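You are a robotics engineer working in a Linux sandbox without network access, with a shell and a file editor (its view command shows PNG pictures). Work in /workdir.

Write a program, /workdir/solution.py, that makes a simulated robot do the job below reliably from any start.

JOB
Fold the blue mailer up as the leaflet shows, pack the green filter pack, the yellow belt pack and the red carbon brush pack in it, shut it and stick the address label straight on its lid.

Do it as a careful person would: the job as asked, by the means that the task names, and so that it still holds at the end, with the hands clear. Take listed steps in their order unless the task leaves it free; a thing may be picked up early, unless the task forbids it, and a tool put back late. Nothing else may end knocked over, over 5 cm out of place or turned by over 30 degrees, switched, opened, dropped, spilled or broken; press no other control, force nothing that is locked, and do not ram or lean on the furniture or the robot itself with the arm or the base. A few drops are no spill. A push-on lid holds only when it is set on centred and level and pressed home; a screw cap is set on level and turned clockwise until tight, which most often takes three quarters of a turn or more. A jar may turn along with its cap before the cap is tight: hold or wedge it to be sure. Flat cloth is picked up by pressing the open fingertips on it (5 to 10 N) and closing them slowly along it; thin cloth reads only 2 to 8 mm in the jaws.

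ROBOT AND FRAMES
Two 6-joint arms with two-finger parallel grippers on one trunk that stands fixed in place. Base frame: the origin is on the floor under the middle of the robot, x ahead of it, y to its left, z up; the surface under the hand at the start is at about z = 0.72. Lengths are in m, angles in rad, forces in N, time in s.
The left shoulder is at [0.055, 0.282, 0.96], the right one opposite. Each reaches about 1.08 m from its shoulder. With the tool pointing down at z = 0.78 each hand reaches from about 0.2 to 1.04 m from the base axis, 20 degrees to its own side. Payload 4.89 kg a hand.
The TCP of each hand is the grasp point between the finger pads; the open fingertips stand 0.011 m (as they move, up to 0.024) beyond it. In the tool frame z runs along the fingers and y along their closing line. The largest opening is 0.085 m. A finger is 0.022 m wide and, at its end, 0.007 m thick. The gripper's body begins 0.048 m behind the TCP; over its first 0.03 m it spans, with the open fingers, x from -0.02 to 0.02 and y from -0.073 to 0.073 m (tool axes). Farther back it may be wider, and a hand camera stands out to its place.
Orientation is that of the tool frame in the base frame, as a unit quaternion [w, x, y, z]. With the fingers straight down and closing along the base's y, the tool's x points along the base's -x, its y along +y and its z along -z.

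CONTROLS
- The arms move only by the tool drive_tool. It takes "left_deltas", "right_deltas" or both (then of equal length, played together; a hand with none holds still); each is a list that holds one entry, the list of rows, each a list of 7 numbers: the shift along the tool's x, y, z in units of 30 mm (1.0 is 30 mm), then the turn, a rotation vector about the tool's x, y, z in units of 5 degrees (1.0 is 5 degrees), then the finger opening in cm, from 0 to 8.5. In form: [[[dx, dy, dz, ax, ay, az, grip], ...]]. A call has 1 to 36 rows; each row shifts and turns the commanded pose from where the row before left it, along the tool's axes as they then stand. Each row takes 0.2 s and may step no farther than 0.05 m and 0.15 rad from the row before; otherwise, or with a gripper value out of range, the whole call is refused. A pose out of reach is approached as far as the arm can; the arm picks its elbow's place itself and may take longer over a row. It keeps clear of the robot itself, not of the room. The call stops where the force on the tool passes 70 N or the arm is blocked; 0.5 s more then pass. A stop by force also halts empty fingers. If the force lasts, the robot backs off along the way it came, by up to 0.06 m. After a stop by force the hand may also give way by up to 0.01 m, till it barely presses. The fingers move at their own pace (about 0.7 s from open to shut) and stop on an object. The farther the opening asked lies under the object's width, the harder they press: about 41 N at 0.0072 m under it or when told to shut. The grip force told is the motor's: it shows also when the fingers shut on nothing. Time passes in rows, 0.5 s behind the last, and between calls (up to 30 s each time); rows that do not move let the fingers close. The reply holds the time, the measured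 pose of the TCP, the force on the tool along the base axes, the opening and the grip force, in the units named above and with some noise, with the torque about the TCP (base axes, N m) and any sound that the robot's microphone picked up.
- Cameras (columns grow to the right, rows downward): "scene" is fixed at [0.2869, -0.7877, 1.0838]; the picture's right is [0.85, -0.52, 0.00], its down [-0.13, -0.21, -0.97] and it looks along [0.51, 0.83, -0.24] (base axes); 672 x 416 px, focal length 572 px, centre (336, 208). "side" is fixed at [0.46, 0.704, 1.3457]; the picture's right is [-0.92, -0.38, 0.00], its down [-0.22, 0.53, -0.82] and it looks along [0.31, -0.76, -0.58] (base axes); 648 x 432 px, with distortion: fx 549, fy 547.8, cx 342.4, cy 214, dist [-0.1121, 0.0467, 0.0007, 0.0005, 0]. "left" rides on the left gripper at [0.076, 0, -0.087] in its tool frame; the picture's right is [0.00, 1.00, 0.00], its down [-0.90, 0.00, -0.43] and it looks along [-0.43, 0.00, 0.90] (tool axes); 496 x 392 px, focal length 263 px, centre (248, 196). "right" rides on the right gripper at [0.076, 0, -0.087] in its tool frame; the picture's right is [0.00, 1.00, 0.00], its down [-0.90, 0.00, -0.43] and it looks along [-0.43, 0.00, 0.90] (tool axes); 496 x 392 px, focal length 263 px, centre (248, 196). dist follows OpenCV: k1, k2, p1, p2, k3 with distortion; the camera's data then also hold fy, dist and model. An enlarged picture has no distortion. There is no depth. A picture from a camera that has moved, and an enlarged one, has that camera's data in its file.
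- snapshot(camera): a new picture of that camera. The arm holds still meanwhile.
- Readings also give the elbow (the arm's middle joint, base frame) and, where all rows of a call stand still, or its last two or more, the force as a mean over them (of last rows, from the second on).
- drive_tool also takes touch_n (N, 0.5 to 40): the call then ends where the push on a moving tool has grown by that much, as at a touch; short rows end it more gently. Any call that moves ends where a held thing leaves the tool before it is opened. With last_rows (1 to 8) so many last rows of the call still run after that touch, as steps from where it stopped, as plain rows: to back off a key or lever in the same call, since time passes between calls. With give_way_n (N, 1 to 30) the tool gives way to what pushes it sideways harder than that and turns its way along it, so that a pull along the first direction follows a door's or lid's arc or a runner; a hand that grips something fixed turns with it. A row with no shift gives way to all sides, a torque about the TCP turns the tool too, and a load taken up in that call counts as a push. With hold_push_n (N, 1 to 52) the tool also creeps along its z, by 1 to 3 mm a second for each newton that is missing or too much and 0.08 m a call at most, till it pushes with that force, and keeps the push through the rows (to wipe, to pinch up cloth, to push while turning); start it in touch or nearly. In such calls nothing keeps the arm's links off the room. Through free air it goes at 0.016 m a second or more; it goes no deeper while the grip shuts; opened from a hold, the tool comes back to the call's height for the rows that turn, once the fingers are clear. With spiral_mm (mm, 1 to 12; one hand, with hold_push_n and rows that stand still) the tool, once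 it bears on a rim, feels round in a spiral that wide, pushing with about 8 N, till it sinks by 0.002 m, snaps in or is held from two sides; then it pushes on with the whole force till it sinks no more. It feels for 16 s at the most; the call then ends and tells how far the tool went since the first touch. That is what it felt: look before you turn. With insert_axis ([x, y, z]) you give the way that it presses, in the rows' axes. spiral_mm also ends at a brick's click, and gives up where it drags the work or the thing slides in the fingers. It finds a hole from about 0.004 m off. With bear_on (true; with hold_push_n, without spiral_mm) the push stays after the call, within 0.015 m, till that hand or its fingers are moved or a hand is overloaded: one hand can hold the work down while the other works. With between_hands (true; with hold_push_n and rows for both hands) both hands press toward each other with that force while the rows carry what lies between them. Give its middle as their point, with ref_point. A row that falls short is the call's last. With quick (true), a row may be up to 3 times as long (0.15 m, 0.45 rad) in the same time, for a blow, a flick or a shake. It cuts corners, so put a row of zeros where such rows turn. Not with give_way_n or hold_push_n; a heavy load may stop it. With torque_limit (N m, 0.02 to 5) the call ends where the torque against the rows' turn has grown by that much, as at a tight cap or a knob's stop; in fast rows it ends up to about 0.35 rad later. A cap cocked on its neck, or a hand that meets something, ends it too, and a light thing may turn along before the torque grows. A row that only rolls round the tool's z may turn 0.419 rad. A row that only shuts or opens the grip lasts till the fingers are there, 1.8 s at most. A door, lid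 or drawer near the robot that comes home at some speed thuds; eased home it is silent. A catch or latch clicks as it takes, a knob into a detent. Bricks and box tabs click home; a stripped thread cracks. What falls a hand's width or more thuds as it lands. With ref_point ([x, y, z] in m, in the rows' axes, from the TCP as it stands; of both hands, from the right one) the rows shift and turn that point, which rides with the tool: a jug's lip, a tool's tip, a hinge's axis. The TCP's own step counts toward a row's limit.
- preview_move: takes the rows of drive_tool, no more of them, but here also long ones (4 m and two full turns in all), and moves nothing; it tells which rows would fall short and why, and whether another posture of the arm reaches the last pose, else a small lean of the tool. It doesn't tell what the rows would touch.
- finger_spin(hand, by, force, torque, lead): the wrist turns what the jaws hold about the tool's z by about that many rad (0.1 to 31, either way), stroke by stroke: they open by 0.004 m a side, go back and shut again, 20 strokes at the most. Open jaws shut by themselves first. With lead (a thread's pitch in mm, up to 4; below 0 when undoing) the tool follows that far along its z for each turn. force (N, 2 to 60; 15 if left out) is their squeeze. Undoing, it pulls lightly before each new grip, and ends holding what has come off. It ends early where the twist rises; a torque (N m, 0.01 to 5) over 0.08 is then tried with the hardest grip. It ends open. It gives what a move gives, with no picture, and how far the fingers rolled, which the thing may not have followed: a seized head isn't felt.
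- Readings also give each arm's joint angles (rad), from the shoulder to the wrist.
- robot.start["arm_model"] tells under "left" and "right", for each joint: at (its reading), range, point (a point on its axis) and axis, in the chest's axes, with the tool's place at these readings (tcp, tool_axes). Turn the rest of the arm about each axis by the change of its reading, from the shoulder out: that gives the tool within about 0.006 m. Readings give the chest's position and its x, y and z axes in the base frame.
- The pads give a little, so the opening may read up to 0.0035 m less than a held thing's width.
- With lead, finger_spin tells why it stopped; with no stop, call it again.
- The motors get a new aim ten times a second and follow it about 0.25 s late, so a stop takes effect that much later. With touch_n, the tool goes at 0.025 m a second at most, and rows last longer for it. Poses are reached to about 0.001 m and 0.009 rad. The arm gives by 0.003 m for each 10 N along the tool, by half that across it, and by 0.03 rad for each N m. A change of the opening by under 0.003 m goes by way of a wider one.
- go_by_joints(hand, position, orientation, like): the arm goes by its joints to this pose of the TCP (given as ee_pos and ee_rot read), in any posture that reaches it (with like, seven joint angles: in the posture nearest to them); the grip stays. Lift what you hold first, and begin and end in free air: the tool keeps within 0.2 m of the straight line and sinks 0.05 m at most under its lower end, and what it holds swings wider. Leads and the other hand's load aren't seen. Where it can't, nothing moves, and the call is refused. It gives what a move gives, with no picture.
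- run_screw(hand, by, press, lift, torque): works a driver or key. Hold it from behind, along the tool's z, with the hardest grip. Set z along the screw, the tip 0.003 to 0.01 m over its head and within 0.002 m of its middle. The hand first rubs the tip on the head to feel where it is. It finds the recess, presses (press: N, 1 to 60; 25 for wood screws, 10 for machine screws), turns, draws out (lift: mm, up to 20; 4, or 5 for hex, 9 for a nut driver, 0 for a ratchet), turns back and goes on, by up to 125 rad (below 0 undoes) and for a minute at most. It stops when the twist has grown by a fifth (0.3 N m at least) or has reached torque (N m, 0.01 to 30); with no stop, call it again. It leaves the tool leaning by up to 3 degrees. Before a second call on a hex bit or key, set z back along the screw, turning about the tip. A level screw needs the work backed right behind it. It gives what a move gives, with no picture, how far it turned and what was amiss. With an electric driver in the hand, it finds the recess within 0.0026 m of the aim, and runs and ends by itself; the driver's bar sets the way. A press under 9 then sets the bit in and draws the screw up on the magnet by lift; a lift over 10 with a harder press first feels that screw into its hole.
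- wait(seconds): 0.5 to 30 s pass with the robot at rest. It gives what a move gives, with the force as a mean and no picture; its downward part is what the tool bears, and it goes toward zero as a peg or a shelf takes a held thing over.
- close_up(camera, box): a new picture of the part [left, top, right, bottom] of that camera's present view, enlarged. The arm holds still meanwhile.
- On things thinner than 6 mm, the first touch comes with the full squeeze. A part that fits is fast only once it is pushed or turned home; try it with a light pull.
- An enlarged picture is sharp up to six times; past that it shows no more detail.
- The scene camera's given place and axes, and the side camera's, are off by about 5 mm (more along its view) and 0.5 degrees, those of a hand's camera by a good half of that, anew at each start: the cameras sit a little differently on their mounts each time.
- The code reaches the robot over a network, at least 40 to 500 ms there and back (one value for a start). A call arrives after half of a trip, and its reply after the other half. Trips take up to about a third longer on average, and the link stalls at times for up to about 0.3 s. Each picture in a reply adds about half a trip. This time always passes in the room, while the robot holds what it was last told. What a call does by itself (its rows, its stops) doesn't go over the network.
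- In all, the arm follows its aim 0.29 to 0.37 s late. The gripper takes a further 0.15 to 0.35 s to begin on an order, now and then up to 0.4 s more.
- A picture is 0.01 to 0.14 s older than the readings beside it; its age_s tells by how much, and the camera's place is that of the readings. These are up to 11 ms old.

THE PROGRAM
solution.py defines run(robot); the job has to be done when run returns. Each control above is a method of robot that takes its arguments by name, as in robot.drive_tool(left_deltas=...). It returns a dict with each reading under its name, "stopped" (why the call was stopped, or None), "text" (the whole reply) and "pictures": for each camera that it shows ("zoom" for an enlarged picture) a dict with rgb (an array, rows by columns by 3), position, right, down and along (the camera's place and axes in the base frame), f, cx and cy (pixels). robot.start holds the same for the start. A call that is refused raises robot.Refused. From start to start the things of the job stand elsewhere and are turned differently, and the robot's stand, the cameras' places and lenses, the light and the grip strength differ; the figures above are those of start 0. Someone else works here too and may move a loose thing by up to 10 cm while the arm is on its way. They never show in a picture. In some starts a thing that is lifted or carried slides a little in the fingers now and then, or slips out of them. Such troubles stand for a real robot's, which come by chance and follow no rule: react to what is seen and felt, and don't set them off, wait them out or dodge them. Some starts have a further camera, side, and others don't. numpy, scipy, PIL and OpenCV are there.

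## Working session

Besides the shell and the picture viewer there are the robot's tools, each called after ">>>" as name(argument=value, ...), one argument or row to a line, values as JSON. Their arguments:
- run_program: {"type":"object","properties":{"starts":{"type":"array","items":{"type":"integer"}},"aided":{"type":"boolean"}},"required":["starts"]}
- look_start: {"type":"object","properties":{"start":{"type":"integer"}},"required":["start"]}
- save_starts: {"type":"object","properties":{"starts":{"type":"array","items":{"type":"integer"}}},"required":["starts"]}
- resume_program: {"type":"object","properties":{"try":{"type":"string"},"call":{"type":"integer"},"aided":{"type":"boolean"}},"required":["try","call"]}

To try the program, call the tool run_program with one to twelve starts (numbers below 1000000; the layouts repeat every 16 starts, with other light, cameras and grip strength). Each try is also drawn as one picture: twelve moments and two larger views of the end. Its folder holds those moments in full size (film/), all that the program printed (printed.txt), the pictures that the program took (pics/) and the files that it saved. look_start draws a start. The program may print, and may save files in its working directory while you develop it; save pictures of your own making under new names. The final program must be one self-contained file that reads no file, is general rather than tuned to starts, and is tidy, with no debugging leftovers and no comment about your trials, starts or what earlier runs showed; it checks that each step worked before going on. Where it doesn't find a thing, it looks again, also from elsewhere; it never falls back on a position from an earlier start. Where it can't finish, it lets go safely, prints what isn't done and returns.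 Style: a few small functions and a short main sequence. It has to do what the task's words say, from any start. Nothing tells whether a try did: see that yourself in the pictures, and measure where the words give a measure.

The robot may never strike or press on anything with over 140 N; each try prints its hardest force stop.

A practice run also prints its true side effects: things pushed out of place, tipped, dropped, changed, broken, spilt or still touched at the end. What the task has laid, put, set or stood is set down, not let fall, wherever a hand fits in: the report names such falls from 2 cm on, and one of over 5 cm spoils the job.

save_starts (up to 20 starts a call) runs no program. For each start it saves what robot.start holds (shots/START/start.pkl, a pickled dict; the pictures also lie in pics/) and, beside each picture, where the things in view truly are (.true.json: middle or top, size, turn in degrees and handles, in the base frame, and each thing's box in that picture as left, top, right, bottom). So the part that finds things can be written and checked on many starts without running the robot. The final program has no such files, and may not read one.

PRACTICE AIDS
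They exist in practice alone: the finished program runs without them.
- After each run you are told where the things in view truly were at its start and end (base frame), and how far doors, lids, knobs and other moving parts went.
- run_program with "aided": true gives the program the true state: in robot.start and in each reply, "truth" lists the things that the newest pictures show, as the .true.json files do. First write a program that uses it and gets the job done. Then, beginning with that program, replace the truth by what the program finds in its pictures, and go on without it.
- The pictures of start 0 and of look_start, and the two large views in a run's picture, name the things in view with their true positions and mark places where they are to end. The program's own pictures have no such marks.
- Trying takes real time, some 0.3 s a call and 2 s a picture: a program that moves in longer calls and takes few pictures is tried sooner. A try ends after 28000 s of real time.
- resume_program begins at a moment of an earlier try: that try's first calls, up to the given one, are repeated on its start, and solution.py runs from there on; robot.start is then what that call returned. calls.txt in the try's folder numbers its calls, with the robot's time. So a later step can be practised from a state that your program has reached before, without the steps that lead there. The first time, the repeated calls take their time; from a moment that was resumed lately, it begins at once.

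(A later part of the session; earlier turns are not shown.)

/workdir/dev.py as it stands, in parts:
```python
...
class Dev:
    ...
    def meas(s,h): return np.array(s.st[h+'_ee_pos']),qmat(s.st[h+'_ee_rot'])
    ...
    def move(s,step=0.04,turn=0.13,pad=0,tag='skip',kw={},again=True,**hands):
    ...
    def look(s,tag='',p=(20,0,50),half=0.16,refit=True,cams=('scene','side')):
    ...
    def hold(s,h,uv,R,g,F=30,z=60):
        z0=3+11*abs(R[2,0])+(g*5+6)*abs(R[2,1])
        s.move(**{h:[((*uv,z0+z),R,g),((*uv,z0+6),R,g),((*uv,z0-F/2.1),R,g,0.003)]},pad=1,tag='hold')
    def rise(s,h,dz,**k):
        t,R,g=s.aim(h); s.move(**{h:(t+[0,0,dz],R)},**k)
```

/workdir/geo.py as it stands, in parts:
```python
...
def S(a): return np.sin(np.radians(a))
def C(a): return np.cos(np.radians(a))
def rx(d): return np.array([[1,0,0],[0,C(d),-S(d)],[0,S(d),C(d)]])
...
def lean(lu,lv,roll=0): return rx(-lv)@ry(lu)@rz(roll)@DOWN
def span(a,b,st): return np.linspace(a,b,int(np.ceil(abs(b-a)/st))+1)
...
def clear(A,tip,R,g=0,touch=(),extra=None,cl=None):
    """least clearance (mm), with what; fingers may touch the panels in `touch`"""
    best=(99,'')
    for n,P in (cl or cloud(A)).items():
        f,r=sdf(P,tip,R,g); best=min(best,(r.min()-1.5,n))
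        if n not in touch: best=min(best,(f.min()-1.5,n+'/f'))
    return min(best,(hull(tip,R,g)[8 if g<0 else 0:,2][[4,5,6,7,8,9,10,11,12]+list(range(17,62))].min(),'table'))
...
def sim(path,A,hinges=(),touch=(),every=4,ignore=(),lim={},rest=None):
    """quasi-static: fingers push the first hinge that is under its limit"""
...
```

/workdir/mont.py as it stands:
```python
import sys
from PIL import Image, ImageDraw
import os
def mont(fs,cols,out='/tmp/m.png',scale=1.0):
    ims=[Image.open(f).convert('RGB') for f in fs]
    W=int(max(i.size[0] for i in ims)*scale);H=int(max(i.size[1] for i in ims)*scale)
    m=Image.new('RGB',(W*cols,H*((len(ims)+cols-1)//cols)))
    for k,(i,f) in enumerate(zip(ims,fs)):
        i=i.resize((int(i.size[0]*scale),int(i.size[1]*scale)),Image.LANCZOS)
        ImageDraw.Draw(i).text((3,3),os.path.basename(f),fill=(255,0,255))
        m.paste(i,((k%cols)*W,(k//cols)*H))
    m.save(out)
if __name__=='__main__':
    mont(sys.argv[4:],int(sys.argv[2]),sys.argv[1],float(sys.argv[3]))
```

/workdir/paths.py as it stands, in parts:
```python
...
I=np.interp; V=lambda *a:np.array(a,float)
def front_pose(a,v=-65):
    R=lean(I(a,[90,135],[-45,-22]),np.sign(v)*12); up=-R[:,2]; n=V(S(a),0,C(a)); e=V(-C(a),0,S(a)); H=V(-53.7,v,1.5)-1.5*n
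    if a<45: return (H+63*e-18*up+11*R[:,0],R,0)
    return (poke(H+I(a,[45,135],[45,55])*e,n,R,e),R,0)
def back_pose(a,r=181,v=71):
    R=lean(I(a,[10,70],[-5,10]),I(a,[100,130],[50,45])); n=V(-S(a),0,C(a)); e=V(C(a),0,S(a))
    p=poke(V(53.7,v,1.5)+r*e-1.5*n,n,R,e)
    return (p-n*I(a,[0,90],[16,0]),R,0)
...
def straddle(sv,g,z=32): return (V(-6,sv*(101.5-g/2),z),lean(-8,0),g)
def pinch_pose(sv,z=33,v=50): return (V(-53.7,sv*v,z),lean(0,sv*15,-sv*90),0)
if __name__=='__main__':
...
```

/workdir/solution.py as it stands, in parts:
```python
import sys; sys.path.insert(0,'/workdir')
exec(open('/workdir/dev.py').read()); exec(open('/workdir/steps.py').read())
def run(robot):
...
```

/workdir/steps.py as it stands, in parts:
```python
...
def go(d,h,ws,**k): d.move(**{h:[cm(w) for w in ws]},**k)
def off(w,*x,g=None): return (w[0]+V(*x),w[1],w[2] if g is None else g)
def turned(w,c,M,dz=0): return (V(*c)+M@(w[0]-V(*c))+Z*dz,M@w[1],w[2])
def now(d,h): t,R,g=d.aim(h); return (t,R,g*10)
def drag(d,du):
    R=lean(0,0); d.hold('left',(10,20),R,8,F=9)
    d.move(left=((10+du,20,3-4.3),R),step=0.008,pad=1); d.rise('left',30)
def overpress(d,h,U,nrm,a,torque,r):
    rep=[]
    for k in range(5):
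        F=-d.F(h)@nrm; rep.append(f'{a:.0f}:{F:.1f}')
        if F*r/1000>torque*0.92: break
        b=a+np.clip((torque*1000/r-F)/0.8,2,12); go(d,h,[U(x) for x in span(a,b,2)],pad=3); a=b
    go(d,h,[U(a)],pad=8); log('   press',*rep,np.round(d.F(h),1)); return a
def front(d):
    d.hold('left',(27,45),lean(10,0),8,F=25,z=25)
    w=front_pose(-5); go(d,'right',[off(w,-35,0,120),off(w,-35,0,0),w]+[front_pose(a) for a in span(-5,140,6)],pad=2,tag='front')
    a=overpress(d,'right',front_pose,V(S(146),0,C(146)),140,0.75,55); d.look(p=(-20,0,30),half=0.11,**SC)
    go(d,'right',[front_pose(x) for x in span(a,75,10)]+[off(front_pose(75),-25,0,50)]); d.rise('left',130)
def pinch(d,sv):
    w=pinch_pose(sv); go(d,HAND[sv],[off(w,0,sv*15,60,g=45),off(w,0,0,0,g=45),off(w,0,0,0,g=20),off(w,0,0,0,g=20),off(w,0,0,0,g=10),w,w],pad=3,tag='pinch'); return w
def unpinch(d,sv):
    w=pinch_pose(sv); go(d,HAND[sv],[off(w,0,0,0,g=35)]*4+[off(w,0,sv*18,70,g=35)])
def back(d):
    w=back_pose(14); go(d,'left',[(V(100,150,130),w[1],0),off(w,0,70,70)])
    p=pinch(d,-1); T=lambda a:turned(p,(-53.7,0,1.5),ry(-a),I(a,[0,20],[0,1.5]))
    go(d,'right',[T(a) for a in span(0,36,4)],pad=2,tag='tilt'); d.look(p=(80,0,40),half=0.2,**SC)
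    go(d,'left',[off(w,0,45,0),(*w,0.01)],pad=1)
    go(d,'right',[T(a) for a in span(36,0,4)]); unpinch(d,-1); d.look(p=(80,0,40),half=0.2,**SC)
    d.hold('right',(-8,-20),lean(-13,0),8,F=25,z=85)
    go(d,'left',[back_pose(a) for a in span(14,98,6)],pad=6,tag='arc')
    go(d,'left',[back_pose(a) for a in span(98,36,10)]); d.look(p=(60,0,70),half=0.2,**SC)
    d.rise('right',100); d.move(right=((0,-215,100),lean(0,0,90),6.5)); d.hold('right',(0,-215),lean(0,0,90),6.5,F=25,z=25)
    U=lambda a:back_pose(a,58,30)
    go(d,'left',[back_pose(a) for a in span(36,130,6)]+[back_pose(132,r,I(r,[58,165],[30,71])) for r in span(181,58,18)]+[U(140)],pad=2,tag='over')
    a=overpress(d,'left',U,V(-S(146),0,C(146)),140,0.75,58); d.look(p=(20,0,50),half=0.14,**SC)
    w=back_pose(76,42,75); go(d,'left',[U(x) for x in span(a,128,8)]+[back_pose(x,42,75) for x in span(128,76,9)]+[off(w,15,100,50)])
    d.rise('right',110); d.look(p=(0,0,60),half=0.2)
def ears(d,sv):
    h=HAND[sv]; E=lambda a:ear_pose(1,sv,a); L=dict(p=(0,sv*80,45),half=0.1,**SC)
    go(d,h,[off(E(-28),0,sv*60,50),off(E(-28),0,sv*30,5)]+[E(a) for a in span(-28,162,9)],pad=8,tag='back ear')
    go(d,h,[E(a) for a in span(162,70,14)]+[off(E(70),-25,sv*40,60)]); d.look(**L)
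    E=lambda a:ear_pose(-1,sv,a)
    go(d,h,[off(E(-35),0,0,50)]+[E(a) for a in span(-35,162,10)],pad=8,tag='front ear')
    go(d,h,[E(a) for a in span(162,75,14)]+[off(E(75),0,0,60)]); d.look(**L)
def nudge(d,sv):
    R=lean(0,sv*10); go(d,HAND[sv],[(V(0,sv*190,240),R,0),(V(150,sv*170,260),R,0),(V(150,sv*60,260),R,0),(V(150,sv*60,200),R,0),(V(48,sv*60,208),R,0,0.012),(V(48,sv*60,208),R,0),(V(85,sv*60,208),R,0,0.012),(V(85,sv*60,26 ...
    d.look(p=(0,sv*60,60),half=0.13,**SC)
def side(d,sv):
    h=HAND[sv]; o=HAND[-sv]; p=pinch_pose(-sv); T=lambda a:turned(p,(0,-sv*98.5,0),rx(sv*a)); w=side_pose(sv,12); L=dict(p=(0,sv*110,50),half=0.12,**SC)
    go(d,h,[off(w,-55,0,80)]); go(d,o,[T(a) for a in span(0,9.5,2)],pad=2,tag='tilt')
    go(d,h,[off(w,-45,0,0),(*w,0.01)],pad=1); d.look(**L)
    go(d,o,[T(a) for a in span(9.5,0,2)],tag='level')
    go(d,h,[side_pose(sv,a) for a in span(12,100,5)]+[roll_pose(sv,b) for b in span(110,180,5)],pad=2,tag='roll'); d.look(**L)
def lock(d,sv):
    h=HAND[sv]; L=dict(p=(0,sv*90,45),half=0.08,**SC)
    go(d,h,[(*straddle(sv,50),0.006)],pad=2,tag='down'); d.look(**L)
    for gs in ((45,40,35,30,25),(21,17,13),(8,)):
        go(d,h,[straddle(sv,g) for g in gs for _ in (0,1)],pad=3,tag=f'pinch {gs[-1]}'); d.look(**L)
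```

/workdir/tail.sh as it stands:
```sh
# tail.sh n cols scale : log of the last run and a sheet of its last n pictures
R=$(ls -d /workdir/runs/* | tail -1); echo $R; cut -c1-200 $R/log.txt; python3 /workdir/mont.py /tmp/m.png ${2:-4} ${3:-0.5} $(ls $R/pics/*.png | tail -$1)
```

```bash
cd /workdir && ./tail.sh 9 3 0.6; cat $(ls -d runs/* | tail -1)/printed.txt | tail
```

```text
/workdir/runs/029_start0
#1 t=3.9 hold L tip[ 9.7 19.8  3.3] F[0.5 0.  6.4] g81.0
   #5 ANG  (bw~167) (fw~0) | base [-31.   0.   2.] -92.0 0 real 11
#6 t=10.7 hold L tip[26.5 44.4  4.5] F[-8.2  1.4 23. ] g82.7
#8 t=20.3 front R tip[-24.4 -64.   36. ] F[-2.9  2.3  1.4] g0.1
   press 140:2.8 152:8.0 159:10.3 163:10.7 167:11.5 [-6.1  1.   6.6]
   #15 ANG  (bw~1) FW=154 LFE=-54 RFE=-54 | base [17. -6.  1.] -83.0 0 real 50
   (held thing left) stopped in row 3 (left hand): the held t
   #20 ANG  (bw~1) FW=91 LFE=-27 RFE=-27 | base [16. -7.  2.] -83.0 0 real 60
#22 t=49.0 pinch R tip[-54.  -50.   29.9] F[ 0.  -0.4 -1.1] g2.6
#23 t=52.1 tilt R tip[-72.7 -50.1  26.8] F[-1.   1.4  2.1] g2.6
   #24 ANG  (bw~3) FW=54 LFE=-14 RFE=-12 | base [-2. -0.  4.] -83.0 0 real 77
   #28 ANG  (bw~1) FW=90 RFE=-20 | base [-0. -0.  1.] -83.0 0 real 91
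#29 t=65.0 hold R tip[ -7.2 -20.1   4.8] F[-2.9 -1.  25.3] g82.7
#30 t=69.9 arc L tip[ 39.   68.7 183.1] F[-0.2 -0.5 -0.1] g0.0
   #32 ANG  (bw~1) FW=90 LFE=-21 RFE=-20 | base [-0. -0.  1.] -83.0 0 real 108
   (held thing left) stopped in row 3 (right hand): the held 
#36 t=81.4 hold R tip[  -0.4 -214.6    2.8] F[-4.2  0.7 25.3] g67.6
#37 t=87.7 over L tip[20.7 29.6 44.4] F[ 0.2 -0.   0.5] g0.0
   press 140:0.5 152:-0.1 164:-0.0 176:0.1 188:9.5 [-7.5  2.8 24.1]
   #44 ANG  (bw~1) FW=90 LFE=-21 RFE=-20 | base [-0. -0.  1.] -83.0 0 real 155
   (held thing left) stopped in row 3 (right hand): the held 
   #49 ANG  (bw~1) RFE=-20 | base [-0. -0.  2.] -83.0 0 real 171
```

View /tmp/m.png

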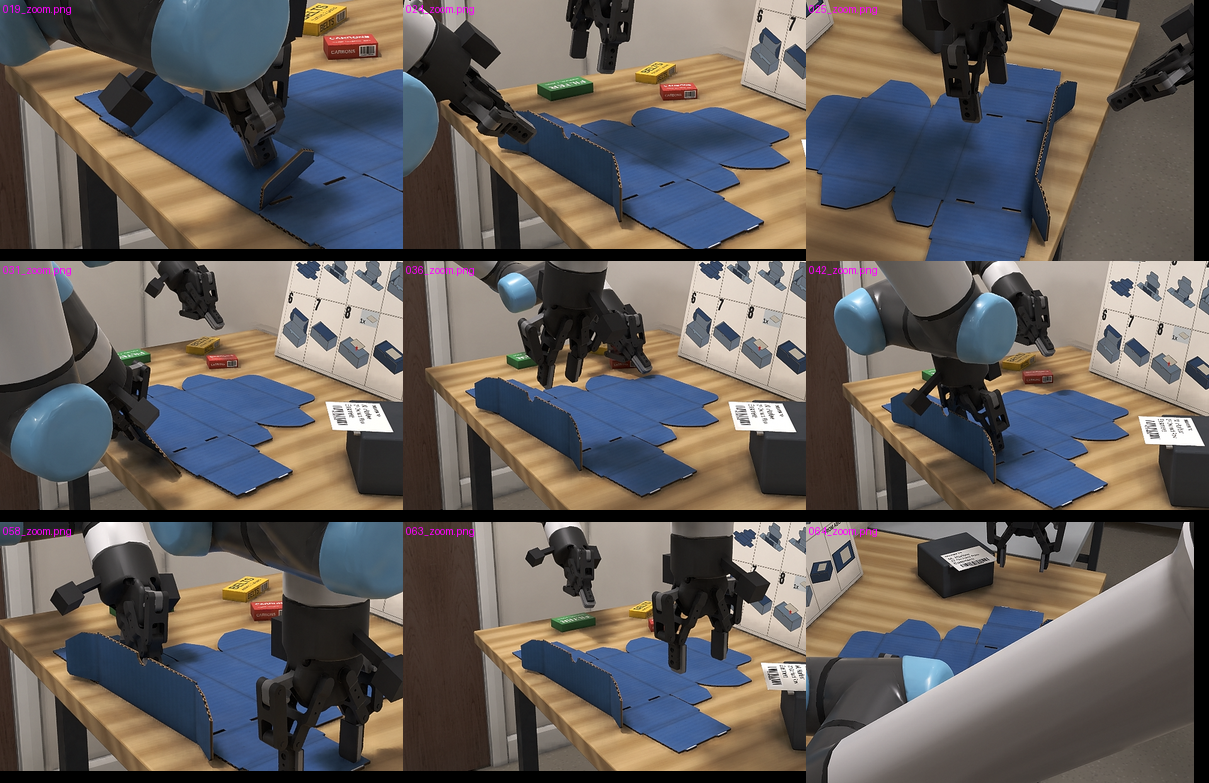

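```bash
cd /workdir
python3 - <<'EOF'
import re
s=open('/workdir/paths.py').read()
a=s.index('def front_pose'); b=s.index('def back_pose')
s=s[:a]+'''def front_pose(a,v=-50):
    R=lean(I(a,[45,100],[-45,0]),np.sign(v)*8); up=-R[:,2]; n=V(S(a),0,C(a)); e=V(-C(a),0,S(a)); H=V(-53.7,v,1.5)-1.5*n
    if a<45: return (H+63*e-18*up+11*R[:,0],R,0)
    return (H+(45 if a<90 else 45/S(a))*e+11*R[:,0],R,0)
'''+s[b:]
open('/workdir/paths.py','w').write(s)
s=open('/workdir/steps.py').read()
a=s.index('def drag'); b=s.index('def pinch')
s=s[:a]+'''def drag(d,du):
    R=lean(0,0); d.move(left=[((10,20,60),R,8),((10,20,8),R,8)])
    d.move(left=((10,20,8),R,8),pad=5,kw=dict(hold_push_n=10),tag='push')
    d.move(left=((10+du,20,8),R),step=0.006,pad=1,kw=dict(hold_push_n=10),tag='drag'); d.cmd['left']=d.meas('left'); d.rise('left',30)
def press_down(d,h,w):
    rep=[]; dz=4
    for k in range(4):
        go(d,h,[(*off(w,0,0,-dz),0.003)],pad=2); e=d.tip(h)[2]-w[0][2]; rep.append(f'{dz:.0f}:{e:.1f}{np.round(d.F(h),1)}')
        if e<0.8: break
        dz+=min(e*1.3,6)
    go(d,h,[off(w,0,0,-dz)],pad=7); log('   press',*rep)
def front(d):
    d.hold('left',(58,25),lean(0,35,-90),6.5,F=25,z=25)
    w=front_pose(-5); top=(V(-9,-50,47),lean(0,-8),0)
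    go(d,'right',[off(w,-35,0,120),off(w,-35,0,0),w]+[front_pose(a) for a in span(-5,130,7)]+[(*top,0.006)],pad=1,tag='front')
    press_down(d,'right',off(top,3,0,-11.5)); d.look(p=(-20,0,30),half=0.11,**SC)
    go(d,'right',[(*top,0.006)]+[front_pose(x) for x in span(130,95,10)]+[(*off(front_pose(95),-25,0,0),0.008),off(front_pose(95),-25,0,50)]); d.rise('left',130)
'''+s[b:]
a=s.index('def back'); b=s.index('def ears')
s=s[:a]+'''def back(d):
    w=back_pose(16,v=64); go(d,'left',[(V(100,150,130),w[1],0),off(w,0,70,90)])
    p=pinch(d,-1); T=lambda a:turned(p,(0,-165,0),rx(a))
    go(d,'right',[T(a) for a in span(0,17,3)],pad=1,tag='tilt'); d.look(p=(80,0,40),half=0.2,**SC)
    go(d,'left',[off(w,0,50,0),(*w,0.012)],pad=1)
    go(d,'right',[T(a) for a in span(17,0,3)]); unpinch(d,-1); d.look(p=(80,0,40),half=0.2,**SC)
    d.hold('right',(-8,-20),lean(-13,0),8,F=25,z=85)
    go(d,'left',[back_pose(a,v=I(a,[16,50],[64,71])) for a in span(16,98,6)],pad=4,tag='arc')
    go(d,'left',[back_pose(a) for a in span(98,36,10)]); d.look(p=(60,0,70),half=0.2,**SC)
    d.rise('right',100); d.move(right=((0,-215,100),lean(0,0,90),6.5)); d.hold('right',(0,-215),lean(0,0,90),6.5,F=25,z=25)
    over=[back_pose(a) for a in span(70,132,6)]+[back_pose(133,r,I(r,[76,165],[30,71])) for r in span(181,76,18)]
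    go(d,'left',[back_pose(a) for a in span(36,70,8)]+over,pad=1,tag='over')
    press_down(d,'left',back_pose(150,60,30)); d.look(p=(20,0,50),half=0.14,**SC)
    go(d,'left',over[::-1]+[off(over[0],0,60,20),off(over[0],-100,130,20)])
    d.rise('right',110); d.look(p=(0,0,60),half=0.2)
'''+s[b:]
open('/workdir/steps.py','w').write(s)
EOF
python3 - <<'EOF'
import sys; sys.path.insert(0,'/workdir')
from paths import *
sim([front_pose(a) for a in span(-5,130,7)]+[(V(-9,-50,47),lean(0,-8),0),(V(-6,-50,35.5),lean(0,-8),0)],{},['front'],['front'],every=3)
for a in(100,130,150): print(clear({'front':a},V(58,25,9),lean(0,35,-90),65,('base','back')))
print(back_pose(133,76,30)[0],back_pose(150,60,30)[0],back_pose(16,v=64)[0])
EOF
```

```text
0~2:-29table 17:-6table 37:14 56:19 76:19 96:19 116:25 131:32 137:33 150:32 
  => worst -28.6 table end {'front': 150.0} envelope 119
(np.float64(15.022217293718171), 'lid/f')
(np.float64(2.8945943855813807), 'front')
(np.float64(-0.5762559628543714), 'front')
[13.8 30.  61.4] [13.2 30.  36.1] [243.  64.  24.]
```

>>> run_program(
  starts=[0],
  aided=true,
)

```text
start 0: the program ran to its end; ended at 100 s after 45 calls; force stops 0; side effects: none; picture: runs/030_start0/film.png
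truly, at the start (base frame, m): blue mailer middle [0.676, -0.041, 0.721], turned -92.0 degrees; green filter pack middle [0.752, 0.267, 0.729], turned -176.0 degrees; blue mailer inside top [0.68, -0.041, 0.723], turned -92.0 degrees; yellow belt pack middle [0.934, 0.267, 0.728], turned 32.0 degrees; red carbon brush pack middle [0.905, 0.148, 0.729], turned -23.0 degrees; address label middle [0.806, -0.305, 0.795], turned -128.0 degrees; blue mailer left inner wall middle [0.684, 0.158, 0.721], turned to 0.0 degrees (shut 90.0, open 0.0); blue mailer left wall top middle [0.683, 0.124, 0.721], turned to 0.0 degrees (shut 90.0, open 0.0); blue mailer left outer wall middle [0.682, 0.089, 0.721], turned to -0.0 degrees (shut 90.0, open 0.0); blue mailer left front ear middle [0.597, 0.081, 0.721], turned to -0.0 degrees (shut 90.0, open 0.0); blue mailer right inner wall middle [0.667, -0.239, 0.721], turned to 0.0 degrees (shut 90.0, open 0.0); blue mailer right wall top middle [0.669, -0.205, 0.721], turned to 0.0 degrees (shut 90.0, open 0.0); blue mailer left back ear middle [0.765, 0.074, 0.721], turned to 0.0 degrees (shut 90.0, open 0.0); label feeder middle [0.844, -0.335, 0.757], turned -128.0 degrees; blue mailer right outer wall middle [0.67, -0.17, 0.721], turned to -0.0 degrees (shut 90.0, open 0.0); blue mailer right front ear middle [0.587, -0.155, 0.721], turned to -0.0 degrees (shut 90.0, open 0.0)
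truly, at the end (base frame, m): blue mailer middle [0.643, -0.042, 0.722], turned -93.0 degrees; green filter pack middle [0.752, 0.267, 0.729], turned -176.0 degrees; blue mailer inside top [0.647, -0.042, 0.723], turned -93.0 degrees; yellow belt pack middle [0.934, 0.267, 0.728], turned 32.0 degrees; red carbon brush pack middle [0.905, 0.148, 0.729], turned -23.0 degrees; address label middle [0.806, -0.305, 0.795], turned -128.0 degrees; blue mailer right lid wing middle [0.697, -0.155, 0.836], turned to 1.0 degrees (shut 90.0, open 0.0); blue mailer right inner wall middle [0.634, -0.241, 0.722], turned to 0.3 degrees (shut 90.0, open 0.0); blue mailer right wall top middle [0.635, -0.207, 0.722], turned to -0.4 degrees (shut 90.0, open 0.0); blue mailer left lid wing middle [0.708, 0.065, 0.836], turned to 0.1 degrees (shut 90.0, open 0.0); blue mailer right back ear middle [0.698, -0.162, 0.751], turned to -12.9 degrees (shut 90.0, open 0.0); blue mailer right outer wall middle [0.637, -0.172, 0.722], turned to 0.0 degrees (shut 90.0, open 0.0); blue mailer right front ear middle [0.575, -0.157, 0.751], turned to -14.3 degrees (shut 90.0, open 0.0); blue mailer left inner wall middle [0.652, 0.157, 0.722], turned to -0.1 degrees (shut 90.0, open 0.0); blue mailer left back ear middle [0.709, 0.073, 0.751], turned to -13.0 degrees (shut 90.0, open 0.0); blue mailer left wall top middle [0.65, 0.123, 0.722], turned to -0.1 degrees (shut 90.0, open 0.0)
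truly, parts that move: blue mailer left inner wall turns from 90 (shut) to 0 (open) degrees: 0 at the start, -0.1 to 0 on the way, -0.1 at the end; blue mailer left wall top turns from 90 (shut) to 0 (open) degrees: 0 at the start, -0.1 to 0 on the way, -0.1 at the end; blue mailer left outer wall turns from 90 (shut) to 0 (open) degrees: -0 at the start, -0 to 0.3 on the way, 0.2 at the end; blue mailer left front ear turns from 90 (shut) to 0 (open) degrees: -0 at the start, -34.8 to -0 on the way, -14.3 at the end; blue mailer right inner wall turns from 90 (shut) to 0 (open) degrees: 0 at the start, 0 to 2.7 on the way, 0.3 at the end; blue mailer right wall top turns from 90 (shut) to 0 (open) degrees: 0 at the start, -0.4 to 3.2 on the way, -0.4 at the end; blue mailer left back ear turns from 90 (shut) to 0 (open) degrees: 0 at the start, -33.2 to 0.1 on the way, -13 at the end; blue mailer right outer wall turns from 90 (shut) to 0 (open) degrees: -0 at the start, -0 to 6.6 on the way, 0 at the end
```

```bash
cd /workdir && ./tail.sh 9 3 0.6; cat $(ls -d runs/* | tail -1)/printed.txt | tail
```

```text
/workdir/runs/030_start0
#2 t=4.8 push L tip[ 9.1 18.6  3. ] F[-4.3  1.2 11.3] g81.5
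#3 t=7.3 drag L tip[-33.6  19.1   2.3] F[ 2.9 -0.7  7.4] g81.5
   #7 ANG  (bw~175) (fw~0) | base [-34.  -1.   1.] -92.0 0 real 20
#8 t=14.5 hold L tip[58.3 25.2  9.1] F[-3.6 -0.3 21.1] g66.8
#10 t=23.7 front R tip[ -8.9 -50.1  47.7] F[-1.4  0.3  2.2] g0.1
   press 4:5.0[ 4.5  0.5 15.8] 10:0.5[11.   0.7 19.3]
   #14 ANG  (bw~1) FW=149 LFE=-35 RFE=-35 | base [ 1. -1.  1.] -91.0 0 real 65
   (held thing left) stopped in row 3 (left hand): the held t
   #19 ANG  (bw~1) FW=86 LFE=-14 RFE=-14 | base [ 1. -1.  2.] -91.0 0 real 80
#21 t=46.8 pinch R tip[-54.  -49.9  32.8] F[0.1 0.6 0.4] g2.7
#22 t=49.1 tilt R tip[-54.3 -64.5  65.8] F[-0.4 -0.1 -0.1] g2.7
   #23 ANG  (bw~69) FW=88 LFE=-14 RFE=-14 RIW=3 ROW=7 RWT=3 | base [-0. -7. 48.] -91.0 17 real 102
   #27 ANG  (bw~34) FW=86 RFE=-14 | base [-0. -0.  9.] -92.0 8 real 118
#28 t=61.1 hold R tip[ -8.  -20.5   5.2] F[-3.5 -2.6 22.8] g83.2
#29 t=65.6 arc L tip[ 40.   71.1 181.3] F[ 0.7 -0.9  1.1] g0.0
   #31 ANG  BW=43 FW=86 LFE=-14 RFE=-14 | base [ 2. -1.  1.] -93.0 0 real 145
   (held thing left) stopped in row 3 (right hand): the held 
#35 t=77.7 hold R tip[   0.5 -215.3    2.7] F[-5.3  1.9 31.9] g68.3
#36 t=83.6 over L tip[14.5 31.  60. ] F[ 0.  -0.1  1.6] g0.0
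   press 4:2.9[ 0.4 -2.1 17.2] 8:-0.0[-2.8 -1.4 20.6]
   #40 ANG  BW=150 FW=84 LBE=-33 RBE=-33 | base [ 3. -1.  1.] -93.0 0 real 180
   (held thing left) stopped in row 3 (right hand): the held 
   #45 ANG  LBE=-13 RBE=-13 RFE=-14 | base [-0. -1.  2.] -93.0 0 real 197
```

View /tmp/m.png

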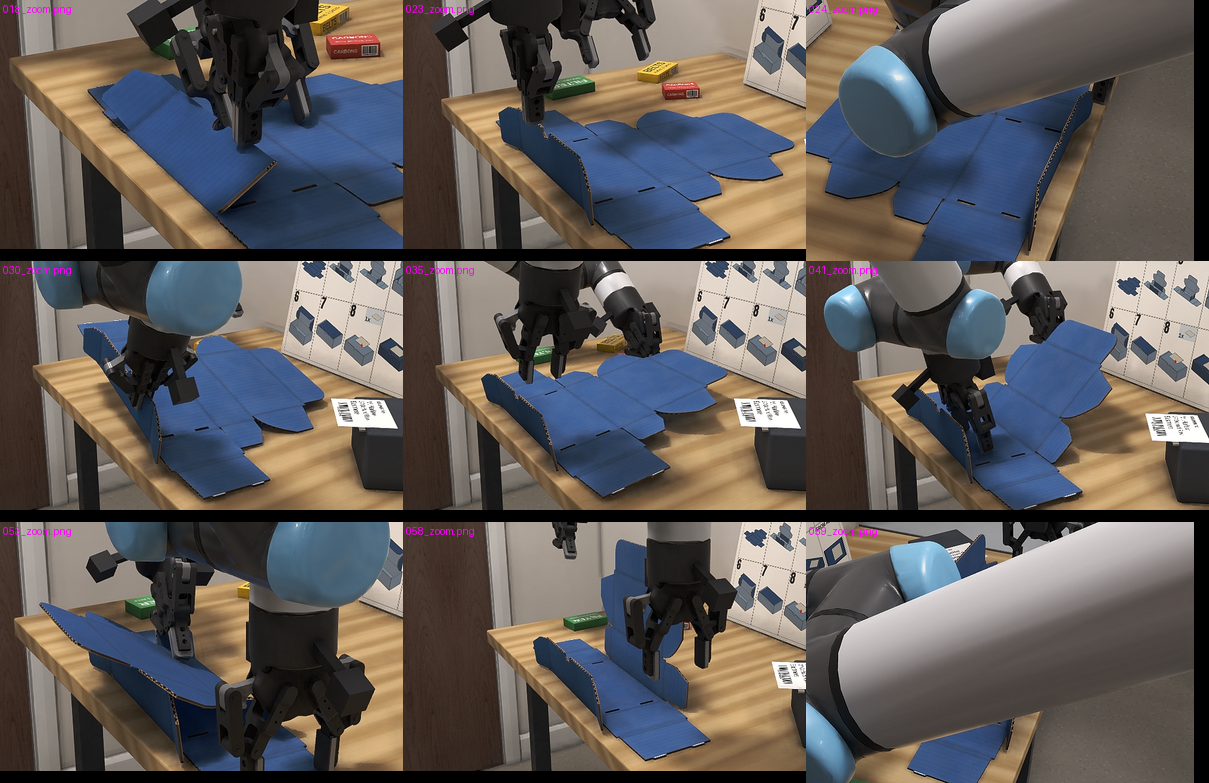

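```bash
cd /workdir
cat > solution.py <<'EOF'
import sys; sys.path.insert(0,'/workdir')
exec(open('/workdir/dev.py').read()); exec(open('/workdir/steps.py').read())
def run(robot):
    d=Dev(robot,(30,45))
    pinch(d,-1); ears(d,1); unpinch(d,-1); go(d,'right',[(V(-20,-200,120),lean(0,-30),0)])
    pinch(d,1); ears(d,-1); nudge(d,-1); side(d,-1); lock(d,-1)
EOF
```

```text
(no output)
```

>>> resume_program(
  try="030_start0",
  call=45,
  aided=true,
)

```text
start 0: the program ran to its end; ended at 197 s after 35 calls; force stops 0; side effects: spares mailer front is still touched; spares mailer right side is still touched; spares mailer right inner is still touched; picture: runs/031_start0/film.png
truly, at the start (base frame, m): blue mailer middle [0.676, -0.041, 0.721], turned -92.0 degrees; green filter pack middle [0.752, 0.267, 0.729], turned -176.0 degrees; blue mailer inside top [0.68, -0.041, 0.723], turned -92.0 degrees; yellow belt pack middle [0.934, 0.267, 0.728], turned 32.0 degrees; red carbon brush pack middle [0.905, 0.148, 0.729], turned -23.0 degrees; address label middle [0.806, -0.305, 0.795], turned -128.0 degrees; blue mailer left inner wall middle [0.684, 0.158, 0.721], turned to 0.0 degrees (shut 90.0, open 0.0); blue mailer left wall top middle [0.683, 0.124, 0.721], turned to 0.0 degrees (shut 90.0, open 0.0); blue mailer left outer wall middle [0.682, 0.089, 0.721], turned to -0.0 degrees (shut 90.0, open 0.0); blue mailer left front ear middle [0.597, 0.081, 0.721], turned to -0.0 degrees (shut 90.0, open 0.0); blue mailer right inner wall middle [0.667, -0.239, 0.721], turned to 0.0 degrees (shut 90.0, open 0.0); blue mailer right wall top middle [0.669, -0.205, 0.721], turned to 0.0 degrees (shut 90.0, open 0.0); blue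 mailer left back ear middle [0.765, 0.074, 0.721], turned to 0.0 degrees (shut 90.0, open 0.0); label feeder middle [0.844, -0.335, 0.757], turned -128.0 degrees; blue mailer right outer wall middle [0.67, -0.17, 0.721], turned to -0.0 degrees (shut 90.0, open 0.0); blue mailer right front ear middle [0.587, -0.155, 0.721], turned to -0.0 degrees (shut 90.0, open 0.0)
truly, at the end (base frame, m): blue mailer middle [0.643, -0.041, 0.722], turned -93.0 degrees; green filter pack middle [0.752, 0.267, 0.729], turned -176.0 degrees; blue mailer inside top [0.647, -0.042, 0.723], turned -93.0 degrees; yellow belt pack middle [0.934, 0.267, 0.728], turned 32.0 degrees; red carbon brush pack middle [0.905, 0.148, 0.729], turned -23.0 degrees; address label middle [0.806, -0.304, 0.795], turned -129.0 degrees; blue mailer right wall top middle [0.638, -0.136, 0.786], turned to 71.7 degrees (shut 90.0, open 0.0); blue mailer right inner wall middle [0.638, -0.133, 0.756], turned to 108.4 degrees (shut 90.0, open 0.0); blue mailer right outer wall middle [0.638, -0.139, 0.753], turned to 89.9 degrees (shut 90.0, open 0.0); blue mailer right front ear middle [0.608, -0.135, 0.752], turned to 89.5 degrees (shut 90.0, open 0.0); blue mailer right back ear middle [0.671, -0.138, 0.754], turned to 89.5 degrees (shut 90.0, open 0.0); blue mailer left front ear middle [0.618, 0.059, 0.752], turned to 81.4 degrees (shut 90.0, open 0.0); blue mailer front wall middle [0.59, -0.038, 0.753], turned to 89.7 degrees (shut 90.0, open 0.0); blue mailer right lid wing middle [0.702, -0.155, 0.836], turned to 0.9 degrees (shut 90.0, open 0.0); blue mailer left back ear middle [0.682, 0.053, 0.754], turned to 86.3 degrees (shut 90.0, open 0.0); blue mailer left outer wall middle [0.65, 0.089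, 0.722], turned to 0.6 degrees (shut 90.0, open 0.0)
truly, parts that move: blue mailer left inner wall turns from 90 (shut) to 0 (open) degrees: 0 at the start, -0.1 to 0 on the way, -0.1 at the end; blue mailer left wall top turns from 90 (shut) to 0 (open) degrees: 0 at the start, -0.1 to 0.5 on the way, 0.5 at the end; blue mailer left outer wall turns from 90 (shut) to 0 (open) degrees: -0 at the start, -0 to 9.2 on the way, 0.6 at the end; blue mailer left front ear turns from 90 (shut) to 0 (open) degrees: -0 at the start, -34.8 to 148.5 on the way, 81.4 at the end; blue mailer right inner wall turns from 90 (shut) to 0 (open) degrees: 0 at the start, 0 to 108.5 on the way, 108.4 at the end; blue mailer right wall top turns from 90 (shut) to 0 (open) degrees: 0 at the start, -0.4 to 90.3 on the way, 71.7 at the end; blue mailer left back ear turns from 90 (shut) to 0 (open) degrees: 0 at the start, -33.2 to 151.7 on the way, 86.3 at the end; blue mailer right outer wall turns from 90 (shut) to 0 (open) degrees: -0 at the start, -0 to 89.9 on the way, 89.9 at the end
```

```bash
cd /workdir && ./tail.sh 12 4 0.6; cat $(ls -d runs/* | tail -1)/printed.txt | tail
```

```text
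/workdir/runs/031_start0
#46 t=104.2 pinch R tip[-54.1 -50.   31.1] F[-1.1  0.   0.3] g2.6
#48 t=113.8 back ear L tip[32.4 65.8 17.1] F[ 0.1 -0.4  0.7] g0.2
   #50 ANG  BW=74 FW=90 LBE=86 LFE=-14 RFE=-14 | base [-1. -0.  2.] -93.0 0 real 233
#51 t=124.6 front ear L tip[-30.   78.2  33.7] F[-0.4  1.1 -0.6] g0.2
   #53 ANG  BW=75 FW=90 LBE=86 LFE=82 RFE=-14 | base [-1. -0.  2.] -93.0 0 real 257
#56 t=138.6 pinch L tip[-52.4  52.1  31.4] F[ 0.9 -0.3  1.3] g2.7
#58 t=147.4 back ear R tip[ 30.1 -61.5  18.9] F[-0.8  1.1 -0.1] g0.0
   #60 ANG  FW=90 LBE=86 LFE=82 RBE=84 RFE=-14 | base [ 1. -0.  2.] -93.0 0 real 292
#61 t=158.2 front ear R tip[-31.1 -73.7  35.1] F[ 0.8 -0.6 -0.1] g0.0
   #63 ANG  FW=90 LBE=86 LFE=82 RBE=84 RFE=87 | base [ 1. -0.  2.] -93.0 0 real 311
   #65 ANG  BW=85 FW=90 LBE=86 LFE=82 RFE=87 | base [ 1. -0.  2.] -93.0 0 real 325
#67 t=173.4 tilt L tip[-52.1  59.   38.7] F[0.5 0.3 0.2] g2.7
   #69 ANG  BW=84 FW=90 LBE=86 LFE=81 LOW=9 RFE=87 | base [ 1.  2. 18.] -93.0 9 real 340
#70 t=178.0 level L tip[-53.   52.9  31.7] F[0.9 0.  2.5] g3.5
#71 t=185.9 roll R tip[ -5.9 -75.1  68.1] F[-0.4 -0.   0.7] g50.2
   #72 ANG  FW=90 LBE=86 LFE=81 RBE=90 RFE=90 RIW=11 ROW=90 RWT=80 | base [-0.  1.  2.] -93.0 0 real 363
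#73 t=188.3 down R tip[ -5.8 -74.6  32.2] F[-0.4  1.5  0.5] g50.2
   #74 ANG  BW=83 FW=90 LBE=86 LFE=81 RBE=90 RFE=90 RIW=42 ROW=90 RWT=88 | base [-0.  1.  2.] -93.0 0 real 369
#75 t=191.8 pinch 25 R tip[ -5.6 -86.6  32.1] F[-0.1 -0.8 -0.8] g24.7
   #76 ANG  FW=90 LBE=86 LFE=81 RBE=89 RFE=90 RIW=66 ROW=90 RWT=90 | base [-0.  1.  2.] -93.0 0 real 377
#77 t=194.5 pinch 13 R tip[ -5.  -90.7  31.9] F[0.4 2.5 2. ] g17.6
   #78 ANG  FW=90 LBE=86 LFE=81 RBE=89 RFE=89 RIW=83 ROW=89 RWT=84 | base [-0.  1.  2.] -93.0 0 real 383
#79 t=196.4 pinch 8 R tip[ -5.6 -94.8  33.1] F[-0.7  1.2  5. ] g9.5
   #80 ANG  FW=90 LBE=86 LFE=81 RBE=90 RFE=90 RIW=108 ROW=90 RWT=72 | base [-0.  1.  1.] -93.0 0 real 389
```

View /tmp/m.png

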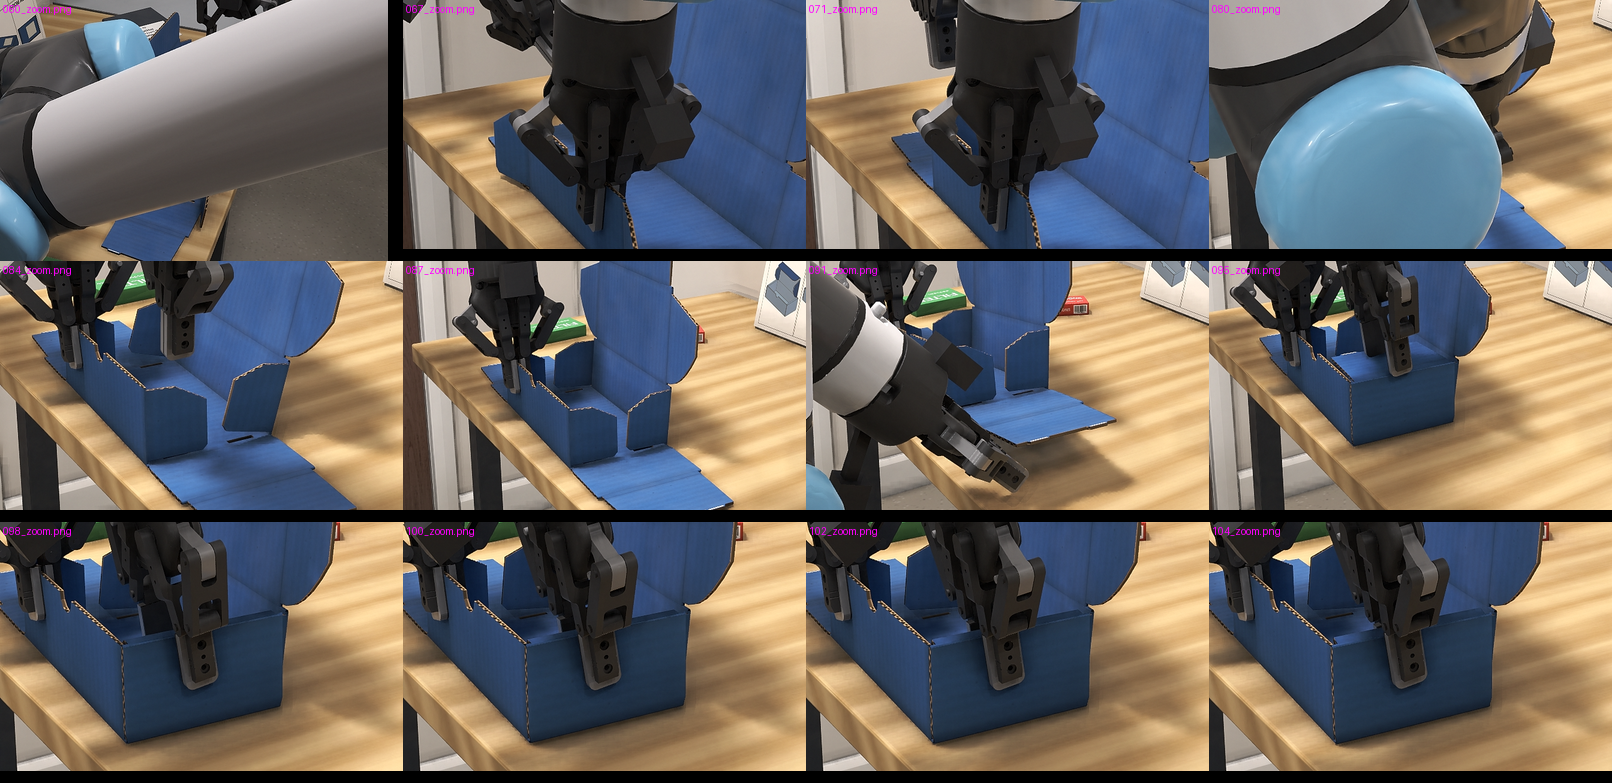

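```bash
cd /workdir
cat > solution.py <<'EOF'
import sys; sys.path.insert(0,'/workdir')
exec(open('/workdir/dev.py').read()); exec(open('/workdir/steps.py').read())
def run(robot):
    d=Dev(robot,(31,80)); sv=-1; h='right'; L=dict(p=(0,sv*90,45),half=0.08,**SC)
    go(d,h,[straddle(sv,g) for g in (12,12,12,16,16,20,25,30)],pad=3,tag='open'); d.look(**L)
    go(d,h,[straddle(sv,30,80)],tag='up'); d.look(**L)
    R=lean(-8,0); go(d,h,[(V(-6,sv*95,80),R,0)]*4+[(V(-6,sv*95,72),R,0)],pad=1)
    for z in (67,64,61,58,55):
        go(d,h,[(V(-6,sv*95,z),R,0,0.002)],pad=2,tag=f'press {z}'); d.look(**L)
    go(d,h,[(V(-6,sv*60,110),R,0)],pad=2,tag='up'); d.look(**{**L,'cams':('scene','side','left')})
EOF
```

```text
(no output)
```

>>> resume_program(
  try="031_start0",
  call=80,
  aided=true,
)

```text
start 0: the program ran to its end; ended at 214 s after 19 calls; force stops 0; side effects: spares mailer front is still touched; picture: runs/032_start0/film.png
truly, at the start (base frame, m): blue mailer middle [0.676, -0.041, 0.721], turned -92.0 degrees; green filter pack middle [0.752, 0.267, 0.729], turned -176.0 degrees; blue mailer inside top [0.68, -0.041, 0.723], turned -92.0 degrees; yellow belt pack middle [0.934, 0.267, 0.728], turned 32.0 degrees; red carbon brush pack middle [0.905, 0.148, 0.729], turned -23.0 degrees; address label middle [0.806, -0.305, 0.795], turned -128.0 degrees; blue mailer left inner wall middle [0.684, 0.158, 0.721], turned to 0.0 degrees (shut 90.0, open 0.0); blue mailer left wall top middle [0.683, 0.124, 0.721], turned to 0.0 degrees (shut 90.0, open 0.0); blue mailer left outer wall middle [0.682, 0.089, 0.721], turned to -0.0 degrees (shut 90.0, open 0.0); blue mailer left front ear middle [0.597, 0.081, 0.721], turned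 to -0.0 degrees (shut 90.0, open 0.0); blue mailer right inner wall middle [0.667, -0.239, 0.721], turned to 0.0 degrees (shut 90.0, open 0.0); blue mailer right wall top middle [0.669, -0.205, 0.721], turned to 0.0 degrees (shut 90.0, open 0.0); blue mailer left back ear middle [0.765, 0.074, 0.721], turned to 0.0 degrees (shut 90.0, open 0.0); label feeder middle [0.844, -0.335, 0.757], turned -128.0 degrees; blue mailer right outer wall middle [0.67, -0.17, 0.721], turned to -0.0 degrees (shut 90.0, open 0.0); blue mailer right front ear middle [0.587, -0.155, 0.721], turned to -0.0 degrees (shut 90.0, open 0.0)
truly, at the end (base frame, m): blue mailer middle [0.643, -0.041, 0.722], turned -93.0 degrees; green filter pack middle [0.752, 0.267, 0.729], turned -176.0 degrees; blue mailer inside top [0.647, -0.041, 0.723], turned -93.0 degrees; yellow belt pack middle [0.934, 0.267, 0.728], turned 32.0 degrees; address label middle [0.806, -0.304, 0.795], turned -129.0 degrees; blue mailer left front ear middle [0.618, 0.059, 0.752], turned to 81.4 degrees (shut 90.0, open 0.0); blue mailer front wall middle [0.59, -0.038, 0.753], turned to 89.7 degrees (shut 90.0, open 0.0); blue mailer right wall top middle [0.638, -0.136, 0.785], turned to 88.2 degrees (shut 90.0, open 0.0); blue mailer right lid wing middle [0.703, -0.155, 0.836], turned to 0.9 degrees (shut 90.0, open 0.0); blue mailer lid middle [0.709, -0.045, 0.836], turned to 0.5 degrees (shut 90.0, open 0.0); blue mailer left back ear middle [0.682, 0.053, 0.754], turned to 86.2 degrees (shut 90.0, open 0.0); blue mailer right inner wall middle [0.638, -0.133, 0.754], turned to 91.2 degrees (shut 90.0, open 0.0); blue mailer left outer wall middle [0.651, 0.089, 0.722], turned to 0.5 degrees (shut 90.0,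 open 0.0); blue mailer right outer wall middle [0.638, -0.14, 0.753], turned to 89.5 degrees (shut 90.0, open 0.0); blue mailer right front ear middle [0.608, -0.135, 0.752], turned to 89.5 degrees (shut 90.0, open 0.0); blue mailer right back ear middle [0.671, -0.138, 0.754], turned to 89.4 degrees (shut 90.0, open 0.0)
truly, parts that move: blue mailer left inner wall turns from 90 (shut) to 0 (open) degrees: 0 at the start, -0.1 to 0 on the way, -0.1 at the end; blue mailer left wall top turns from 90 (shut) to 0 (open) degrees: 0 at the start, -0.1 to 0.5 on the way, 0.5 at the end; blue mailer left outer wall turns from 90 (shut) to 0 (open) degrees: -0 at the start, -0 to 9.2 on the way, 0.5 at the end; blue mailer left front ear turns from 90 (shut) to 0 (open) degrees: -0 at the start, -14.3 to 148.5 on the way, 81.4 at the end; blue mailer right inner wall turns from 90 (shut) to 0 (open) degrees: 0 at the start, 0 to 108.5 on the way, 91.2 at the end; blue mailer right wall top turns from 90 (shut) to 0 (open) degrees: 0 at the start, -0.4 to 90.3 on the way, 88.2 at the end; blue mailer left back ear turns from 90 (shut) to 0 (open) degrees: 0 at the start, -13 to 151.7 on the way, 86.2 at the end; blue mailer right outer wall turns from 90 (shut) to 0 (open) degrees: -0 at the start, -0 to 89.9 on the way, 89.5 at the end
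```

```bash
cd /workdir && ./tail.sh 8 4 0.6; cat $(ls -d runs/* | tail -1)/printed.txt | tail
```

```text
/workdir/runs/032_start0
#81 t=199.5 open R tip[ -6.5 -84.4  31.3] F[-1.2  0.1  0.3] g30.2
   #82 ANG  FW=90 LBE=86 LFE=81 RBE=90 RFE=90 RIW=104 ROW=90 RWT=75 | base [-0.  1.  2.] -93.0 0 real 209
#83 t=200.8 up R tip[ -5.  -84.1  78.5] F[-0.6  0.6  0.5] g30.2
   #84 ANG  FW=90 LBE=86 LFE=81 RBE=89 RFE=90 RIW=102 ROW=90 RWT=77 | base [-0.  1.  2.] -93.0 0 real 213
#86 t=204.6 press 67 R tip[ -5.5 -92.6  68.2] F[2.7 1.6 4.1] g0.0 heard: click, click
   #87 ANG  FW=90 LBE=86 LFE=81 RBE=89 RFE=90 RIW=99 ROW=90 RWT=80 | base [-0. -0.  2.] -93.0 0 real 222
#88 t=206.3 press 64 R tip[ -5.5 -92.4  67.9] F[-2.5 -0.6  9.3] g0.0
   #89 ANG  FW=90 LBE=86 LFE=81 RBE=89 RFE=90 RIW=99 ROW=90 RWT=80 | base [-0. -0.  2.] -93.0 0 real 226
#90 t=208.0 press 61 R tip[ -5.5 -92.4  67.8] F[-1.5  1.2 15.2] g0.0
   #91 ANG  FW=90 LBE=86 LFE=81 RBE=89 RFE=90 RIW=98 ROW=90 RWT=81 | base [-0. -0.  2.] -93.0 0 real 230
#92 t=209.7 press 58 R tip[ -5.2 -92.3  67.2] F[-3.6  0.2 20.8] g0.0
   #93 ANG  FW=90 LBE=86 LFE=81 RBE=89 RFE=90 RIW=94 ROW=90 RWT=86 | base [-0. -0.  1.] -93.0 0 real 236
#94 t=211.4 press 55 R tip[ -5.1 -92.1  66.8] F[-4.  -0.5 26.3] g0.0
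   #95 ANG  FW=90 LBE=86 LFE=81 RBE=89 RFE=90 RIW=92 ROW=90 RWT=88 | base [-0. -0.  1.] -93.0 0 real 240
#96 t=213.1 up R tip[ -5.9 -59.  107.8] F[-1.  -0.9  1. ] g0.0
   #99 ANG  FW=90 LBE=86 LFE=81 RFE=90 RIW=91 ROW=90 RWT=88 | base [-0.  1.  2.] -93.0 0 real 246
```

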